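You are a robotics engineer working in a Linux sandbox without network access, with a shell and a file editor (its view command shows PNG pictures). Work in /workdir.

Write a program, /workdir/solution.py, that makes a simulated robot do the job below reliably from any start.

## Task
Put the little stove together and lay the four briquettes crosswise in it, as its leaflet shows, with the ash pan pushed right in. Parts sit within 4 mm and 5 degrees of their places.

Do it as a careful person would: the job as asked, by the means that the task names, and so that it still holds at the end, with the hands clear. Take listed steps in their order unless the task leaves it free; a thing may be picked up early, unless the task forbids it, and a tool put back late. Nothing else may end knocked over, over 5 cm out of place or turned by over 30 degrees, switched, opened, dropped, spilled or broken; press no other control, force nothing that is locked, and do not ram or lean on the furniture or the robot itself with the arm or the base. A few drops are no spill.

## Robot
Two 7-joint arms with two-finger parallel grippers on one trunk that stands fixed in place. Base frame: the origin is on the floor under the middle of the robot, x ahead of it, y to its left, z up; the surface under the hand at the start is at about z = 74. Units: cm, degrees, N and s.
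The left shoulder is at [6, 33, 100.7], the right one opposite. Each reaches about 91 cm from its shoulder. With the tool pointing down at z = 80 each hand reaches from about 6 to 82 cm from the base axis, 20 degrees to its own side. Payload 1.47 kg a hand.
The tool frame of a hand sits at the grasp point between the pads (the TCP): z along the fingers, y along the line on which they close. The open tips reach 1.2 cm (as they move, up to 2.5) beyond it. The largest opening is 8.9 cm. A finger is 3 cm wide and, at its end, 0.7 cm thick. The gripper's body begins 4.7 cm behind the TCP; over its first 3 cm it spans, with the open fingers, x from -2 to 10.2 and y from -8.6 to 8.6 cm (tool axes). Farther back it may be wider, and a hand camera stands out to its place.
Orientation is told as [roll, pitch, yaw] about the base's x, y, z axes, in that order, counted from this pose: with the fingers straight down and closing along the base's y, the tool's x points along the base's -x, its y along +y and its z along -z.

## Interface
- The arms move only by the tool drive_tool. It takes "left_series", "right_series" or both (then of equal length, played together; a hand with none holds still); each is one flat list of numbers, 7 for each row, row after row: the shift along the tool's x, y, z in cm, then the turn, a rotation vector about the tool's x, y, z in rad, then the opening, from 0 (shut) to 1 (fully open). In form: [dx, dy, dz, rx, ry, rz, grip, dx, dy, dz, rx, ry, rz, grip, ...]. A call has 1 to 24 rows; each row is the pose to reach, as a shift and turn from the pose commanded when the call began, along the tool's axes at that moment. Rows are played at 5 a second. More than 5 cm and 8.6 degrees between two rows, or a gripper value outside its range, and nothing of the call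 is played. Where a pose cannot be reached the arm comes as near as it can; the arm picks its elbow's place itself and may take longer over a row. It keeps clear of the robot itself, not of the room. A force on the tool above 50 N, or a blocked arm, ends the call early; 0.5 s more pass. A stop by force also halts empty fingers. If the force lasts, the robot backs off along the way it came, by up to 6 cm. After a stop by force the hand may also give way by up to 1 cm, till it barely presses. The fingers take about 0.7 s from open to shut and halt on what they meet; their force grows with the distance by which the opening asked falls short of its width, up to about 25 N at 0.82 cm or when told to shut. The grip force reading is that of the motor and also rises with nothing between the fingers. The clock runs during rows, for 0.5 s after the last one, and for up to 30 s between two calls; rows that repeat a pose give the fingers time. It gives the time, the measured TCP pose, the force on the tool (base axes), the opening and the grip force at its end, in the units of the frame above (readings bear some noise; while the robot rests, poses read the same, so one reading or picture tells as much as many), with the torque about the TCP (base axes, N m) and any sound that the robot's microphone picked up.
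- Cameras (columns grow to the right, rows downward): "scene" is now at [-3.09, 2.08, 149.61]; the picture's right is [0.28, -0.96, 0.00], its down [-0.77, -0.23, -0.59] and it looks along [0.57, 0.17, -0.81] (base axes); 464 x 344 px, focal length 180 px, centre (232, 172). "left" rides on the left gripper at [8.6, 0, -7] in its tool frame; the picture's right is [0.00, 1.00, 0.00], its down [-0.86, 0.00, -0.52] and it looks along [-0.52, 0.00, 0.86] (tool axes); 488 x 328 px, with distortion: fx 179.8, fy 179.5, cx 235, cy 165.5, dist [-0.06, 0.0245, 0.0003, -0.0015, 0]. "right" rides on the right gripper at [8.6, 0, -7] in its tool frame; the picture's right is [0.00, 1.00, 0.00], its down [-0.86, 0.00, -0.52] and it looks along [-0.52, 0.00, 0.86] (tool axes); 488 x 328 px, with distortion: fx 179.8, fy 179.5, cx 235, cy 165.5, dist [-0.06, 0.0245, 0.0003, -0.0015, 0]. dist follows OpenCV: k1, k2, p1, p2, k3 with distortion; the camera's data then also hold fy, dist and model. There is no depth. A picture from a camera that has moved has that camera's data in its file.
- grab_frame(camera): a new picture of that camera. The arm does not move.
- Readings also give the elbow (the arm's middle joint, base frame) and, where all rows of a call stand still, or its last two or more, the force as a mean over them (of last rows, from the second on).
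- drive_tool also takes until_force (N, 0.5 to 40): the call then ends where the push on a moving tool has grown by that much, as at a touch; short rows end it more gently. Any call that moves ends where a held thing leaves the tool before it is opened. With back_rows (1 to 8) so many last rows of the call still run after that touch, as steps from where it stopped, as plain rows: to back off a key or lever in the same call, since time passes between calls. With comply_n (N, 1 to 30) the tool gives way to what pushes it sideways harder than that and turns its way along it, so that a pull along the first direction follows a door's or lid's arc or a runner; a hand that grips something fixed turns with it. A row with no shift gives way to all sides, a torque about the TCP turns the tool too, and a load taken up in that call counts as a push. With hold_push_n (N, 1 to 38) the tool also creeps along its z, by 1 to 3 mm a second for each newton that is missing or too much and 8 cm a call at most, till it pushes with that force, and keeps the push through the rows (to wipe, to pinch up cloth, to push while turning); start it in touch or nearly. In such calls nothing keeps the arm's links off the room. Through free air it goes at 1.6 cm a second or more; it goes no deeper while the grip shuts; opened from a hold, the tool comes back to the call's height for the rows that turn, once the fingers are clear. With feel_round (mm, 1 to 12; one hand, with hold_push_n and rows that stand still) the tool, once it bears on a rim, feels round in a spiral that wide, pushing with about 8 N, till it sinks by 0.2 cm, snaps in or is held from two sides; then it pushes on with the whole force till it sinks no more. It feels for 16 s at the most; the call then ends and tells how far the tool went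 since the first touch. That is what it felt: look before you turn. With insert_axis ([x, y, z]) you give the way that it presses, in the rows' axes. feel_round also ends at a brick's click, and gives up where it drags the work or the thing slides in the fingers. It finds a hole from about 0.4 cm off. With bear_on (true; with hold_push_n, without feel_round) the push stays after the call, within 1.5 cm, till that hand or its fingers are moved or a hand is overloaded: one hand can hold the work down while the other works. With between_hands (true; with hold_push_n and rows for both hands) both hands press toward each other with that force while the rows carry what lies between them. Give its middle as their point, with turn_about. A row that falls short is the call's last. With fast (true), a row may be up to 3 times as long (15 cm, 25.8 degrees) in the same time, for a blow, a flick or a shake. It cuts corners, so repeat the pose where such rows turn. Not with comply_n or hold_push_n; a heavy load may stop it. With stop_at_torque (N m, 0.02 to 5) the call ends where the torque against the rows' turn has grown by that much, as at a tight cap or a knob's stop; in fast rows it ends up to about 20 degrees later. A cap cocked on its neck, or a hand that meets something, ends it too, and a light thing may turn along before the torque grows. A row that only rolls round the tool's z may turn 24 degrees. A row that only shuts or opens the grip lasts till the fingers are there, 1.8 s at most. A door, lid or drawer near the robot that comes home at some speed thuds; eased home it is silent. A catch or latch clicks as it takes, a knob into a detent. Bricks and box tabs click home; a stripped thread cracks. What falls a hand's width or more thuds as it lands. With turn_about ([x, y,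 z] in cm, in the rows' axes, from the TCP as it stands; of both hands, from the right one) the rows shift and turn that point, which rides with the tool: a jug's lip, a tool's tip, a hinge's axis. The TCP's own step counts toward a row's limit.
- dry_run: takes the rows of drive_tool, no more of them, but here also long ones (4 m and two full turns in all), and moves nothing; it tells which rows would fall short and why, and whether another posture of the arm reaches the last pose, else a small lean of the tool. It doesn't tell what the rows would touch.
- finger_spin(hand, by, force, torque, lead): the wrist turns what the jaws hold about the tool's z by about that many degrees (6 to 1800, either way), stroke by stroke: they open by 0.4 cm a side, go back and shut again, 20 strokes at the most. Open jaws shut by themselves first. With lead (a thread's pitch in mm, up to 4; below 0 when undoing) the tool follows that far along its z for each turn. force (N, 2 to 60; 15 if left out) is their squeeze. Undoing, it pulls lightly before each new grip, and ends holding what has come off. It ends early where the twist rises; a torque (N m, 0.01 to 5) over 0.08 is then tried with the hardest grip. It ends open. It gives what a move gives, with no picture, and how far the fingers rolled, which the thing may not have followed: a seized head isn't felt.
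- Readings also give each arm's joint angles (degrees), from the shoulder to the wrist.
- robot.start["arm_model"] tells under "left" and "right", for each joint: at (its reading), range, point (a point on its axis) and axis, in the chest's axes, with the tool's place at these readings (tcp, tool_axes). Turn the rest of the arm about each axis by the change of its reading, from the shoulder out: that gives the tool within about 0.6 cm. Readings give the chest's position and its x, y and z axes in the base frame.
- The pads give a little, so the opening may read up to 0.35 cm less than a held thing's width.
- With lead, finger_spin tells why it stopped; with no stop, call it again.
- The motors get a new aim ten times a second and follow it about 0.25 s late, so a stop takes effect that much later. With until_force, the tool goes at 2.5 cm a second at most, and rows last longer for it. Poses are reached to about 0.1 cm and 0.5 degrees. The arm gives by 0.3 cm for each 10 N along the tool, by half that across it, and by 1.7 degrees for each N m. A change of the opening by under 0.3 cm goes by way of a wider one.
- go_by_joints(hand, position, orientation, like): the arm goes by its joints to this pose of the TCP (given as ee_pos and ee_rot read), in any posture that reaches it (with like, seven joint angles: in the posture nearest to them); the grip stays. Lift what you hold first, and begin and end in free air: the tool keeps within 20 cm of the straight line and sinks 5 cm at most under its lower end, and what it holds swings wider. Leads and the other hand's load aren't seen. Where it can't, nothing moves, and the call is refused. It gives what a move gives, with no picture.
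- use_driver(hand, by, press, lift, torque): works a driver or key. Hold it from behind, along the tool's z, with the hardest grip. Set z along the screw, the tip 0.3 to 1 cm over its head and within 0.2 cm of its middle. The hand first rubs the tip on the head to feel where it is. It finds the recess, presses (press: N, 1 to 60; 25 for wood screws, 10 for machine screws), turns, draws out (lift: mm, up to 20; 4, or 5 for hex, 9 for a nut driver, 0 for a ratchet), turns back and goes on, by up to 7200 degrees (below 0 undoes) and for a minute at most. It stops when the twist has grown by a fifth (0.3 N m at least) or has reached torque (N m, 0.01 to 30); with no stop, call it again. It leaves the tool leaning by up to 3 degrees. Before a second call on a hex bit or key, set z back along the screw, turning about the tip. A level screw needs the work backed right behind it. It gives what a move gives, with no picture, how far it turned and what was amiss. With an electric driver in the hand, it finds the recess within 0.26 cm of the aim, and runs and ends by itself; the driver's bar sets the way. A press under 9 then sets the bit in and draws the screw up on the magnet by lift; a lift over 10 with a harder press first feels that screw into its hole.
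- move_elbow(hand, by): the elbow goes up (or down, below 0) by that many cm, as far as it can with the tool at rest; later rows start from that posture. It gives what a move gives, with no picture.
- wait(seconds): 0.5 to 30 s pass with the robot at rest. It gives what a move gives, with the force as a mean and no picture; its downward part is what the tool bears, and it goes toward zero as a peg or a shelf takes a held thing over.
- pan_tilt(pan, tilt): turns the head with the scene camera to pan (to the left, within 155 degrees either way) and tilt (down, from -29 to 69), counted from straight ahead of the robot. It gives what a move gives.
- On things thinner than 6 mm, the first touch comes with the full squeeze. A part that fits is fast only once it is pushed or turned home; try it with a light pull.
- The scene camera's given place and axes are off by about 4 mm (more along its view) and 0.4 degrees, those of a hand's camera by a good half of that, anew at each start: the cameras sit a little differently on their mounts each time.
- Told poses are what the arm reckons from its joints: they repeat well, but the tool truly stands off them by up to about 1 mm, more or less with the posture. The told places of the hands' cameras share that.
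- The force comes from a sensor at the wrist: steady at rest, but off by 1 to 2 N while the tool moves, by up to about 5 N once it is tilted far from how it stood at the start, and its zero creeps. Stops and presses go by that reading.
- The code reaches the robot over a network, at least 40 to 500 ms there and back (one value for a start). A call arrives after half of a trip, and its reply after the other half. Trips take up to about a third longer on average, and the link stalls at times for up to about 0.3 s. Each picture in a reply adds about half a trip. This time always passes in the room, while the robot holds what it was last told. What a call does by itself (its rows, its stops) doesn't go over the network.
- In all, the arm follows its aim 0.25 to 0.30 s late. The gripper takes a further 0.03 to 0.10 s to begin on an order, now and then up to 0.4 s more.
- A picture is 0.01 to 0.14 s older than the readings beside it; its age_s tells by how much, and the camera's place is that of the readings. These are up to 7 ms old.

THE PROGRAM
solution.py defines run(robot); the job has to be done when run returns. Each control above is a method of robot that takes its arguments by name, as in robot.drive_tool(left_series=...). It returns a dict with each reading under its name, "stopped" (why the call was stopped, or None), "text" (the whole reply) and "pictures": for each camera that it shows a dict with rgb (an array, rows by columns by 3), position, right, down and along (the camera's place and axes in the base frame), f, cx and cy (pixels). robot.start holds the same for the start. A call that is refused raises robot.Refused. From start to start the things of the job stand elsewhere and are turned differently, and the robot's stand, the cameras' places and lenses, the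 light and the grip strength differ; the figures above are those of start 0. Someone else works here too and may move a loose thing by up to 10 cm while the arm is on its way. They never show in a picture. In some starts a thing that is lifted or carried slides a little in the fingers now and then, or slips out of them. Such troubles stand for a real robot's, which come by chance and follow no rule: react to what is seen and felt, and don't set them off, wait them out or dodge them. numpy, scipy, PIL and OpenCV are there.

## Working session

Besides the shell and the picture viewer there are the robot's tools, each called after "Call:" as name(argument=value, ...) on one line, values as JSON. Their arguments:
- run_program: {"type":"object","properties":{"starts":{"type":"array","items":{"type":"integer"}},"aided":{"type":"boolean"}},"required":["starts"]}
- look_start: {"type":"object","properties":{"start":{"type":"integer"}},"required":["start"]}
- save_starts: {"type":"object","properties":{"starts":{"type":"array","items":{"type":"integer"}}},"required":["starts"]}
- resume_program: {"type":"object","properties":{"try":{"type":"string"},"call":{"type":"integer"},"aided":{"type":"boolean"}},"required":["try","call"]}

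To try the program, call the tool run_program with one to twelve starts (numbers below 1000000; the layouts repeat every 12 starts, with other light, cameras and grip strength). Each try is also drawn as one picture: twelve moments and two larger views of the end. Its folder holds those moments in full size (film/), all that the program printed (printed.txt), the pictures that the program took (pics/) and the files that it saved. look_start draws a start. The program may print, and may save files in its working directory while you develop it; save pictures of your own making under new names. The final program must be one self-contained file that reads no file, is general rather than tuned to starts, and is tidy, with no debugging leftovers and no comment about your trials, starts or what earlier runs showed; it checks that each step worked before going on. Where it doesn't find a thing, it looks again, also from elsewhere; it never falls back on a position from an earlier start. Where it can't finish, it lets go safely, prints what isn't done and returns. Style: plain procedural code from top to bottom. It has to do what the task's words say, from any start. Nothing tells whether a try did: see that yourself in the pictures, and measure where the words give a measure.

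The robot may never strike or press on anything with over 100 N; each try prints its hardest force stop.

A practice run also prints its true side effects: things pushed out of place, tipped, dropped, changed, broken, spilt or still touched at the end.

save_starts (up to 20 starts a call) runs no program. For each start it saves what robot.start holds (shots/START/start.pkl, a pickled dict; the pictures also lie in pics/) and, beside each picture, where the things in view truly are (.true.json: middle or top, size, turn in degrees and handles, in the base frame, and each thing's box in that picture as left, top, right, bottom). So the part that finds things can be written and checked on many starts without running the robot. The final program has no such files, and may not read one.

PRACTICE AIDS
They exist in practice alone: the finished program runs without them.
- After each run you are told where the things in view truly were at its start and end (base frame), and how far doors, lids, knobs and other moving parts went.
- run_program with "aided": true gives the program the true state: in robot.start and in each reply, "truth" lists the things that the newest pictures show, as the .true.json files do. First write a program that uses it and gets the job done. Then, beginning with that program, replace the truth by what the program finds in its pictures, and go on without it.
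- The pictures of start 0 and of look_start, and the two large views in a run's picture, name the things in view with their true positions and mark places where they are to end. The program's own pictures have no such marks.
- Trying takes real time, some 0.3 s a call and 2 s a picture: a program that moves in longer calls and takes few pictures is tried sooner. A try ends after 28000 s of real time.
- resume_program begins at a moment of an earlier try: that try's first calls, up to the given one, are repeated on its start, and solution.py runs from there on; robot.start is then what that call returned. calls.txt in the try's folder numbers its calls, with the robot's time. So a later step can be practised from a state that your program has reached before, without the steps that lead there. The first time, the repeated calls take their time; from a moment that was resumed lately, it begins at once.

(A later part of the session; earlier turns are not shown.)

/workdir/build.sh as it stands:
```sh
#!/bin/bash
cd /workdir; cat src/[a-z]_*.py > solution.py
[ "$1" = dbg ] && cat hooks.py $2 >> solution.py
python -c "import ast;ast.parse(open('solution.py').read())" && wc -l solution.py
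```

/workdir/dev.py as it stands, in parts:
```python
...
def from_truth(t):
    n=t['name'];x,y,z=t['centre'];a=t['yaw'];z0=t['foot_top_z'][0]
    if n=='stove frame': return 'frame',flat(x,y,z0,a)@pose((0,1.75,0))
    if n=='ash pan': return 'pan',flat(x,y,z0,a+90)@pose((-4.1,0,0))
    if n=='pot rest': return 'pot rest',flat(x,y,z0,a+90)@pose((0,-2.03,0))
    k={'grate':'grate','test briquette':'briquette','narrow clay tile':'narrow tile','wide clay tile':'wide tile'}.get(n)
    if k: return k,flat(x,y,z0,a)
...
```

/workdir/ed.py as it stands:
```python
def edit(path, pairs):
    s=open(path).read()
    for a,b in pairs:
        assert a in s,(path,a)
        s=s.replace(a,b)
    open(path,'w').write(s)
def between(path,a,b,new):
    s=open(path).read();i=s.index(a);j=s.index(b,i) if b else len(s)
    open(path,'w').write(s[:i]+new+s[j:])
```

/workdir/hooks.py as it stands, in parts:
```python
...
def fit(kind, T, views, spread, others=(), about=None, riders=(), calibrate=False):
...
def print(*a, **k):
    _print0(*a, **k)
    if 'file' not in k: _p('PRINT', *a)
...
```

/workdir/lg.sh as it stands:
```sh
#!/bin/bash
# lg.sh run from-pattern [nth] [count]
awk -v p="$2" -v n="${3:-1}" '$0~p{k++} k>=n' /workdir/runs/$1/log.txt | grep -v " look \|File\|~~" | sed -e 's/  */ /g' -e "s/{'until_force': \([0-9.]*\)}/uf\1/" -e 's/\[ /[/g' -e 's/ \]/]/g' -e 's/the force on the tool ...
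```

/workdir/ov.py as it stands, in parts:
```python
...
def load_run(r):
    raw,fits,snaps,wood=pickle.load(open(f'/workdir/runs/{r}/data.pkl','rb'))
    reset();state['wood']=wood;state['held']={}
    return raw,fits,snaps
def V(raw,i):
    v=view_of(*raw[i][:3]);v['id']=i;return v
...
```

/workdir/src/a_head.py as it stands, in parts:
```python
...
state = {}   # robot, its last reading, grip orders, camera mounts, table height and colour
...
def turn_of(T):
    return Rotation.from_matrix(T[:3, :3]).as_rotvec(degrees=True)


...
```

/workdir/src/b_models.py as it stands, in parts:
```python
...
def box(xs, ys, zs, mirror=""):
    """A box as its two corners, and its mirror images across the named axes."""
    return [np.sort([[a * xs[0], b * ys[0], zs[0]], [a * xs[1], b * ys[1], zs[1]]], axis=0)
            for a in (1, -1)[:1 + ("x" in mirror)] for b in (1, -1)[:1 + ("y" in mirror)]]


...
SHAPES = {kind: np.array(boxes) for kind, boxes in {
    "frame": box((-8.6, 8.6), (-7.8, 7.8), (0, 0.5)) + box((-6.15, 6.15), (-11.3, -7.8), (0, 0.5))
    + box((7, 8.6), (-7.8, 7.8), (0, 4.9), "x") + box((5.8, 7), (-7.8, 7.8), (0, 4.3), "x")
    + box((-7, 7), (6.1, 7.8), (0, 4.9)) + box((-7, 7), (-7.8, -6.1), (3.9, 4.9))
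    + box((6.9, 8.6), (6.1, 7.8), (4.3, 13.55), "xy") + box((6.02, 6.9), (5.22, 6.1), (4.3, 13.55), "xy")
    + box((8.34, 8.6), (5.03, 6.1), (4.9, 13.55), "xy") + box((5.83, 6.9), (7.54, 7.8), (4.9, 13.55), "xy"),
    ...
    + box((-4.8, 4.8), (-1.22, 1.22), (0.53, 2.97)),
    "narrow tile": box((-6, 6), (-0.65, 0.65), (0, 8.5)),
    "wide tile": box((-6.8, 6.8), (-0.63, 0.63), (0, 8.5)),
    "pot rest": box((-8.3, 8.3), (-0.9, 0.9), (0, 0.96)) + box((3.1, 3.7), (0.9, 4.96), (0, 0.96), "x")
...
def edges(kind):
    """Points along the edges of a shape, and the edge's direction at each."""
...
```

```bash
cd /workdir; ./lg.sh 018_start27 "build_in 6" 1 48 | cut -c1-150 | sed 's/ J .*\]//' ; grep -B3 "does not go down" runs/018_start2[67]/log.txt | grep drive | sed -e 's/  */ /g' | cut -c1-150
```

```text
 498.0 >> build_in 6
 498.0 grasp narrow tile [67.62 26.67] 7.7 left lean -0 x -0.0 across 0 w 1.2
 498.0 grasp narrow tile [64.56 25.35] 4.8 left lean -0 x -0.0 across 0 w 1.2
 498.0 >> take narrow tile left 
 500.6 #224 r 2 [50.47 14.67 94.29] [-0.2 19.7 -157.8] F [0.4 -0.6 -0.6] op 4.21 
 505.3 #225 r 16 [36.04 -54.99 105.85] [0. 0. 144.1] F [-0.1 -0.3 -0.6] op 4.21 
 507.4 #226 go_by r 0 {'position': [36, -55, 106]} [35.97 -55.04 105.98] [0. 0. 144.1] F [0. -0.1 -0.2] op 4.21 
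 511.5 #227 l 13 [64.45 25.31 93.91] [-0.1 -0.1 113.2] F [0.4 -0.2 0.6] op 2.38 
 511.5 fit80 loose narrow tile share 0.59 moved [-0.07 0.06 -0.02] [-0. 0.01 -0.7] ERR [-0.03 -0.16 -0.03] -0.5 tilt 0.0/0
 511.5 fit81 loose narrow tile share 0.58 moved [-0. -0. -0.02] [0. 0.01 -0.01] ERR [-0.03 -0.16 -0.05] -0.5 tilt 0.0/0
 515.1 #229 l 3 uf8 [64.46 25.34 87.43] [0. -0.2 112.7] F [0.2 0.1 0.6] op 2.38 
 515.1 fit82 loose narrow tile share 0.55 moved [0.02 -0.02 -0.01] [0. 0.01 -0.3] ERR [-0.05 -0.14 -0.05] -0.8 tilt 0.0/0
 515.1 fit83 loose narrow tile share 0.51 moved [0. -0. 0.] [0. 0. -0.01] ERR [-0.05 -0.14 -0.05] -0.8 tilt 0.0/0
 518.7 #231 l 6 uf6 [64.6 25.22 82.95] [0. 0.3 112.2] F [0.2 -0.1 0.6] op 2.38 
 520.4 #232 l 3 [64.63 25.24 82.94] [-0.1 0.3 112.3] F [1.3 0.3 0.5] op 1.19 
 520.4 fit84 take narrow tile share 0.70 moved [0.01 0.08 -0.01] [-0. -0.12 -0.51] ERR [-0.02 -0.14 -0.06] -0.2 tilt 0.1/1
 522.5 #234 l 5 [64.64 25.22 85.86] [0.1 0.3 112.2] F [0. -0.2 -2.1] op 1.19 
 522.5 >> lower_in left 
 524.2 #235 l 5 [64.57 25.23 99.77] [0. 0.3 112.2] F [0.4 -0.2 -1.8] op 1.19 
 527.5 #236 l 12 [54.63 5.21 99.72] [-0.1 0.1 -158.2] F [0.3 -0.3 -1.9] op 1.19 
 527.5 fit85 held narrow tile share 0.51 moved [0.03 0.01 -0.07] [0.01 -0. -0.07] ERR [-0.21 -0.03 -0.07] -0.2 tilt 0.4/1
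 527.5 fit86 held narrow tile share 0.75 moved [0.13 0.06 -0.67] [-0.01 0.81 -0.06] ERR [-0.32 -0.07 -0.68] -0.2 tilt 0.4/1
 527.5 fit87 frame frame share 0.68 moved [0.06 0.06 -0.02] [-0.02 0.01 -0.02] ERR [-0.01 -0.23 0.1] 0.1 tilt 0.3/0
 527.5 >> line_up left False
 529.7 #238 l 3 uf6 [55. 5.37 96.95] [-0.3 -0.5 -158.1] F [0.4 0. -2.2] op 1.19 
 529.7 fit88 held narrow tile share 0.68 moved [0.03 0. -0.07] [-0.04 0.12 -0.01] ERR [-0.53 -0.1 -0.63] -0.2 tilt 0.9/1
 529.7 fit89 frame frame share 0.62 moved [0. 0.02 0.02] [-0.03 0.03 0.02] ERR [-0.01 -0.22 0.12] 0.2 tilt 0.3/0
 529.7 misfit 0.21 [0.21 -0.07 -0.13] [-0.15 -0.54 -0.31]
 531.0 #240 l 1 uf6 [55.08 5.39 97.12] [-0.2 0.1 -157.6] F [0.2 -0.1 -1.6] op 1.19 
 531.0 fit90 held narrow tile share 0.68 moved [0.02 0.01 -0.04] [-0. 0.08 -0.02] ERR [-0.44 -0.12 -0.65] 0.3 tilt 0.4/1
 531.0 fit91 frame frame share 0.64 moved [-0.01 -0.01 -0.] [-0. 0.03 -0.04] ERR [-0.02 -0.22 0.12] 0.1 tilt 0.3/0
 531.0 misfit 0.04 [0.01 -0.02 0.05] [0. -0.06 0.21]
 533.6 #242 l 7 uf3 [55.13 5.36 95.76] [-0.2 0.2 -157.6] F [0.5 0. -0.8] op 1.19 stopped in row 7 (left hand): FORCE
 534.8 #243 l 2 [55. 5.37 97.11] [-0.2 -0.3 -157.9] F [0.2 0. -2.] op 1.19 
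 534.8 >> line_up left True
 535.6 #244 l 1 uf6 [55.01 5.37 97.13] [-0.2 -0.2 -157.9] F [0. -0.2 -1.8] op 1.19 
 535.6 fit92 held narrow tile share 0.68 moved [0.03 0.01 -0.05] [-0.01 0.07 -0.02] ERR [-0.45 -0.05 -0.68] 0.1 tilt 0.6/1
 535.6 fit93 held narrow tile share 0.76 moved [-0.1 0.01 -0.22] [-0.01 1.15 -0.01] ERR [-0.32 -0.05 -0.85] 0.1 tilt 0.5/1
 535.6 fit94 frame frame share 0.60 moved [-0.02 0.01 -0.02] [-0.02 0.02 0.04] ERR [-0.04 -0.22 0.1] 0.2 tilt 0.4/0
 535.6 misfit 0.05 [0.05 -0.01 -0.12] [0.02 0.75 -0.09]
 538.3 #246 l 6 uf3 [54.99 5.29 95.51] [-0.2 -0.3 -157.9] F [-0.6 -0.3 -1.5] op 1.19 stopped in row 6 (left hand): FORCE
 538.3 fit95 has_swung narrow tile share 0.76 moved [0.44 -0. 0.06] [0. -2.48 0.01] ERR [-0.77 -0.09 -0.76] 0.1 tilt 2.1/1
 539.9 #248 l 14 uf7 [54.97 5.29 95.49] [-0.2 -0.2 -157.9] F [0.2 -0.2 -1.8] op 1.19 stopped in row 3 (left hand): FORCE
 539.9 PRINT Looking again, as the narrow tile does not go down into its place.
 539.9 >> let_go
 540.8 #249 l 1 [54.97 5.27 95.48] [-0.2 -0.2 -157.9] F [0.4 0. -1.9] op 1.19 
 540.8 >> put_down left 
 541.9 #250 l 2 [54.97 5.34 100.66] [-0.2 -0.3 -157.9] F [0.3 -0.3 -2.] op 1.19 
runs/018_start26/log.txt- 482.4 #221 drive l 14 {'until_force': 7} [59.38 6.87 95.5 ] [ 0. -1.4 -137.3] F [-1.5 -1.3 -2.6] T [-0.08 0.13 0.03] op 1.2 
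runs/018_start26/log.txt- 604.1 #286 drive l 14 {'until_force': 7} [59.48 6.81 95.63] [ 0.3 -1.4 -137.1] F [-2. -1.7 -0.5] T [-0.08 0.09 0. ] op 1.2 J
runs/018_start26/log.txt- 715.4 #343 drive l 14 {'until_force': 7} [59.41 6.8 95.71] [ 0.1 -0.2 -137.1] F [-0.9 -1.4 -0.6] T [ 0.05 -0.04 -0.01] op 1.
runs/018_start27/log.txt- 539.9 #248 drive l 14 {'until_force': 7} [54.97 5.29 95.49] [ -0.2 -0.2 -157.9] F [ 0.2 -0.2 -1.8] T [0.03 0.03 0. ] op 1.19
runs/018_start27/log.txt- 704.0 #343 drive l 14 {'until_force': 7} [49.09 19.32 95.48] [ -0.3 -0.3 -157.8] F [ 0. -0.2 -1.7] T [0.07 0. 0.01] op 1.19 
```

```bash
cd /workdir; cat dev.py | head -40; cat > t32.py <<'E'
from ov import *
import dev
np.set_printoptions(precision=3,suppress=True,linewidth=200)
res={}
for r in sys.argv[1:]:
  raw,fits,snaps=load_run(r);seen=set();vs={}
  for i,f in enumerate(fits):
    k=f['kind']
    if 'tile' not in k or f['who'] not in('measure_held','measure_loose','measure_placed') or (f['who'],f['ids'][-1]) in seen: continue
    seen.add((f['who'],f['ids'][-1]))
    state['mount']=f['mount'];v=[V(raw,j) for j in f['ids']]
    c=[from_truth(t) for t in raw[f['ids'][-1]][3]];c=[x for x in c if x and x[0]==k]
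    if not c: continue
    B=min(c,key=lambda x:norm(x[1][:3,3]-f['R'][:3,3]))[1]
    for h,dl in ((.6,0),(.575,0),(.55,0),(.55,.05),(.575,.05)):
        L=(6 if k[0]=='n' else 6.8)-dl
        SHAPES[k]=np.array(box((-L,L),(-h,h),(0,8.5)));edges.cache_clear()
        for name,sp in ((f['who'],f['spread']),)+((('wide',np.array([0.6, 0.08, 0.6, 0.7, 4, 0.7])),) if f['who']=='measure_held' else ()):
            T,s=fit(k,f['T'],v,sp,f['others'],f['about'])
            D=inv(f['T'])@T;E=inv(B)@T
            res.setdefault((k,name,h,dl),[]).append((s,E[0,3],E[2,3],D[2,3],turn_of(D)[1]))
for key in sorted(res):
    a=np.array(res[key]);print(key,len(a),'share min/10/50',np.percentile(a[:,0],[0,10,50]).round(2),'x rms %.2f'%np.sqrt((a[:,1]**2).mean()),'z %.2f+-%.2f'%(a[:,2].mean(),a[:,2].std()),'dz %.2f'%a[:,3].mean(),'tilt rms %.2f'%np.sqrt((a[:,4]**2).mean()))
E
OMP_NUM_THREADS=1 timeout 560 python t32.py 017_start{24,25,26,28,29,30} 015_start13 015_start14
```

```text
import json,pickle,glob,os,time
for f in sorted(glob.glob('/workdir/src/[a-z]_*.py')): exec(compile(open(f).read(),f,'exec'))
def from_truth(t):
    n=t['name'];x,y,z=t['centre'];a=t['yaw'];z0=t['foot_top_z'][0]
    if n=='stove frame': return 'frame',flat(x,y,z0,a)@pose((0,1.75,0))
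    if n=='ash pan': return 'pan',flat(x,y,z0,a+90)@pose((-4.1,0,0))
    if n=='pot rest': return 'pot rest',flat(x,y,z0,a+90)@pose((0,-2.03,0))
    k={'grate':'grate','test briquette':'briquette','narrow clay tile':'narrow tile','wide clay tile':'wide tile'}.get(n)
    if k: return k,flat(x,y,z0,a)
def truth(s):
    T={}
    for c in ['scene','left','right']:
        for t in json.load(open(f'/workdir/shots/{s%12}/pics/000_{c}.true.json'))['things']: T[(t['name'],tuple(t['centre']))]=t
    return [r for r in map(from_truth,T.values()) if r]
def raw_survey(s): return pickle.load(open(f'/workdir/runs/008_start{s or 12}/survey.pkl','rb'))
def reset(): parts.clear();state.update(mount={h:np.eye(4) for h in HANDS},wood={},rack=[],lost=[])
def survey_views(s):
    reset();V=[view_of(h,c,r[h+'_opening']) for h,c,r in raw_survey(s)]
    for h in HANDS: learn_wood(h,[v for v in V if v['hand']==h])
    return V
def sym_err(k,A,B):
    out=[]
    for f in ((0,) if k in('frame','pan','pot rest') else (0,180)):
        D=inv(B)@A@pose(turn=(0,0,f));out.append((abs(yaw_of(D)),D[:3,3],yaw_of(D)))
    o=min(out,key=lambda a:a[0]);return np.r_[o[1],o[2]]
def draw(view,things,others=(),s=2,crop=None):
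    im=cv2.resize((255*(view['image'].clip(0,255)/255)**.7).astype(np.uint8)[...,::-1],None,fx=s,fy=s,interpolation=cv2.INTER_CUBIC)
    im[cv2.resize(cv2.morphologyEx(view['clear'],cv2.MORPH_GRADIENT,np.ones((2,2))),None,fx=s,fy=s)>0.7]=(255,0,255)
    for k,T in things:
        P,D,S=visible_edges(k,T,view,[o for o in others if o[1] is not T])
        if len(P)==0: continue
        for p,o in zip(pixels(view,placed(inv(camera(view))@T,P)),S.all(1)): cv2.circle(im,tuple(np.round((p+.5)*s-.5).astype(int).tolist()),1 if s>2 else 0,(0,255,255) if o else (0,255,0),-1)
    return cv2.rotate(im,cv2.ROTATE_180)
def load_world(s):
    st,pp=pickle.load(open(f'/workdir/pics/world{s}.pkl','rb'));state.update(st);parts[:]=pp
def world_map(extra=()):
    im=np.dstack([255-state['clutter']*12-40*(state['clutter']>0)]*3).clip(0,255).astype(np.uint8)
    for p in parts: im[footprint(p['kind'],p['pose'])==0]=(255,100,0) if p['kind']=='frame' else (0,160,0)
    for k,T,c in extra:
        f=footprint(k,T);im[(f>0)&(f<0.5)]=c
('narrow tile', 'measure_held', 0.55, 0) 56 share min/10/50 [0.82 0.84 0.85] x rms 0.07 z -0.05+-0.11 dz -0.04 tilt rms 0.10
('narrow tile', 'measure_held', 0.55, 0.05) 56 share min/10/50 [0.81 0.83 0.84] x rms 0.06 z -0.00+-0.11 dz 0.01 tilt rms 0.08
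('narrow tile', 'measure_held', 0.575, 0) 56 share min/10/50 [0.81 0.83 0.84] x rms 0.07 z -0.06+-0.11 dz -0.04 tilt rms 0.09
('narrow tile', 'measure_held', 0.575, 0.05) 56 share min/10/50 [0.75 0.81 0.83] x rms 0.06 z -0.01+-0.11 dz 0.01 tilt rms 0.08
('narrow tile', 'measure_held', 0.6, 0) 56 share min/10/50 [0.69 0.75 0.8 ] x rms 0.08 z -0.07+-0.11 dz -0.05 tilt rms 0.09
('narrow tile', 'measure_loose', 0.55, 0) 37 share min/10/50 [0.8  0.84 0.89] x rms 0.05 z -0.05+-0.03 dz -0.02 tilt rms 0.01
('narrow tile', 'measure_loose', 0.55, 0.05) 37 share min/10/50 [0.86 0.87 0.92] x rms 0.06 z -0.04+-0.04 dz -0.01 tilt rms 0.01
('narrow tile', 'measure_loose', 0.575, 0) 37 share min/10/50 [0.79 0.84 0.89] x rms 0.06 z -0.05+-0.03 dz -0.02 tilt rms 0.01
('narrow tile', 'measure_loose', 0.575, 0.05) 37 share min/10/50 [0.86 0.87 0.91] x rms 0.06 z -0.05+-0.04 dz -0.01 tilt rms 0.01
('narrow tile', 'measure_loose', 0.6, 0) 37 share min/10/50 [0.45 0.63 0.82] x rms 0.06 z -0.05+-0.03 dz -0.02 tilt rms 0.01
('narrow tile', 'measure_placed', 0.55, 0) 37 share min/10/50 [0.01 0.38 0.8 ] x rms 0.14 z -0.14+-0.09 dz -0.03 tilt rms 0.25
('narrow tile', 'measure_placed', 0.55, 0.05) 37 share min/10/50 [0.01 0.39 0.9 ] x rms 0.14 z -0.11+-0.09 dz -0.00 tilt rms 0.13
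('narrow tile', 'measure_placed', 0.575, 0) 37 share min/10/50 [0.   0.4  0.92] x rms 0.15 z -0.13+-0.10 dz -0.02 tilt rms 0.23
('narrow tile', 'measure_placed', 0.575, 0.05) 37 share min/10/50 [0.01 0.45 0.91] x rms 0.15 z -0.11+-0.09 dz 0.00 tilt rms 0.11
('narrow tile', 'measure_placed', 0.6, 0) 37 share min/10/50 [0.1  0.47 0.88] x rms 0.16 z -0.14+-0.11 dz -0.03 tilt rms 0.25
('narrow tile', 'wide', 0.55, 0) 56 share min/10/50 [0.82 0.84 0.85] x rms 0.06 z -0.05+-0.11 dz -0.04 tilt rms 0.16
('narrow tile', 'wide', 0.55, 0.05) 56 share min/10/50 [0.81 0.83 0.84] x rms 0.06 z 0.00+-0.11 dz 0.02 tilt rms 0.13
('narrow tile', 'wide', 0.575, 0) 56 share min/10/50 [0.81 0.83 0.84] x rms 0.07 z -0.06+-0.11 dz -0.04 tilt rms 0.15
('narrow tile', 'wide', 0.575, 0.05) 56 share min/10/50 [0.79 0.81 0.83] x rms 0.06 z -0.01+-0.11 dz 0.01 tilt rms 0.12
('narrow tile', 'wide', 0.6, 0) 56 share min/10/50 [0.7  0.75 0.8 ] x rms 0.07 z -0.07+-0.11 dz -0.06 tilt rms 0.15
('wide tile', 'measure_held', 0.55, 0) 48 share min/10/50 [0.6  0.83 0.86] x rms 0.05 z -0.01+-0.13 dz -0.05 tilt rms 0.12
('wide tile', 'measure_held', 0.55, 0.05) 48 share min/10/50 [0.6  0.82 0.86] x rms 0.08 z 0.01+-0.12 dz -0.02 tilt rms 0.13
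('wide tile', 'measure_held', 0.575, 0) 48 share min/10/50 [0.56 0.8  0.85] x rms 0.05 z -0.03+-0.13 dz -0.07 tilt rms 0.12
('wide tile', 'measure_held', 0.575, 0.05) 48 share min/10/50 [0.57 0.8  0.83] x rms 0.08 z -0.00+-0.12 dz -0.04 tilt rms 0.12
('wide tile', 'measure_held', 0.6, 0) 48 share min/10/50 [0.49 0.7  0.83] x rms 0.05 z -0.05+-0.13 dz -0.09 tilt rms 0.11
('wide tile', 'measure_loose', 0.55, 0) 32 share min/10/50 [0.83 0.85 0.9 ] x rms 0.09 z -0.04+-0.03 dz -0.01 tilt rms 0.01
('wide tile', 'measure_loose', 0.55, 0.05) 32 share min/10/50 [0.82 0.88 0.93] x rms 0.09 z -0.04+-0.03 dz -0.01 tilt rms 0.01
('wide tile', 'measure_loose', 0.575, 0) 32 share min/10/50 [0.79 0.84 0.89] x rms 0.09 z -0.04+-0.03 dz -0.01 tilt rms 0.01
('wide tile', 'measure_loose', 0.575, 0.05) 32 share min/10/50 [0.84 0.87 0.93] x rms 0.09 z -0.05+-0.03 dz -0.01 tilt rms 0.01
('wide tile', 'measure_loose', 0.6, 0) 32 share min/10/50 [0.79 0.81 0.86] x rms 0.09 z -0.04+-0.03 dz -0.01 tilt rms 0.01
('wide tile', 'measure_placed', 0.55, 0) 16 share min/10/50 [0.82 0.86 0.9 ] x rms 0.05 z -0.16+-0.11 dz -0.04 tilt rms 0.21
('wide tile', 'measure_placed', 0.55, 0.05) 16 share min/10/50 [0.84 0.86 0.9 ] x rms 0.05 z -0.10+-0.11 dz 0.01 tilt rms 0.06
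('wide tile', 'measure_placed', 0.575, 0) 16 share min/10/50 [0.86 0.87 0.89] x rms 0.05 z -0.16+-0.11 dz -0.05 tilt rms 0.19
('wide tile', 'measure_placed', 0.575, 0.05) 16 share min/10/50 [0.86 0.87 0.89] x rms 0.05 z -0.11+-0.11 dz 0.00 tilt rms 0.07
('wide tile', 'measure_placed', 0.6, 0) 16 share min/10/50 [0.81 0.83 0.87] x rms 0.06 z -0.17+-0.11 dz -0.06 tilt rms 0.18
('wide tile', 'wide', 0.55, 0) 48 share min/10/50 [0.79 0.83 0.86] x rms 0.09 z 0.02+-0.14 dz -0.02 tilt rms 0.55
('wide tile', 'wide', 0.55, 0.05) 48 share min/10/50 [0.77 0.83 0.86] x rms 0.10 z 0.05+-0.13 dz 0.02 tilt rms 0.43
('wide tile', 'wide', 0.575, 0) 48 share min/10/50 [0.72 0.8  0.85] x rms 0.08 z -0.06+-0.11 dz -0.10 tilt rms 0.53
('wide tile', 'wide', 0.575, 0.05) 48 share min/10/50 [0.77 0.81 0.83] x rms 0.09 z -0.03+-0.11 dz -0.07 tilt rms 0.49
('wide tile', 'wide', 0.6, 0) 48 share min/10/50 [0.64 0.72 0.83] x rms 0.06 z -0.13+-0.12 dz -0.17 tilt rms 0.54
```

```bash
cd /workdir; python - <<'E'
from ed import *
edit('src/b_models.py',[('box((-6, 6), (-0.65, 0.65), (0, 8.5))','box((-5.96, 5.96), (-0.555, 0.555), (0, 8.5))'),
 ('box((-6.8, 6.8), (-0.63, 0.63), (0, 8.5))','box((-6.77, 6.77), (-0.55, 0.55), (0, 8.5))')])
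E
./build.sh dbg
```

```text
1706 solution.py
```

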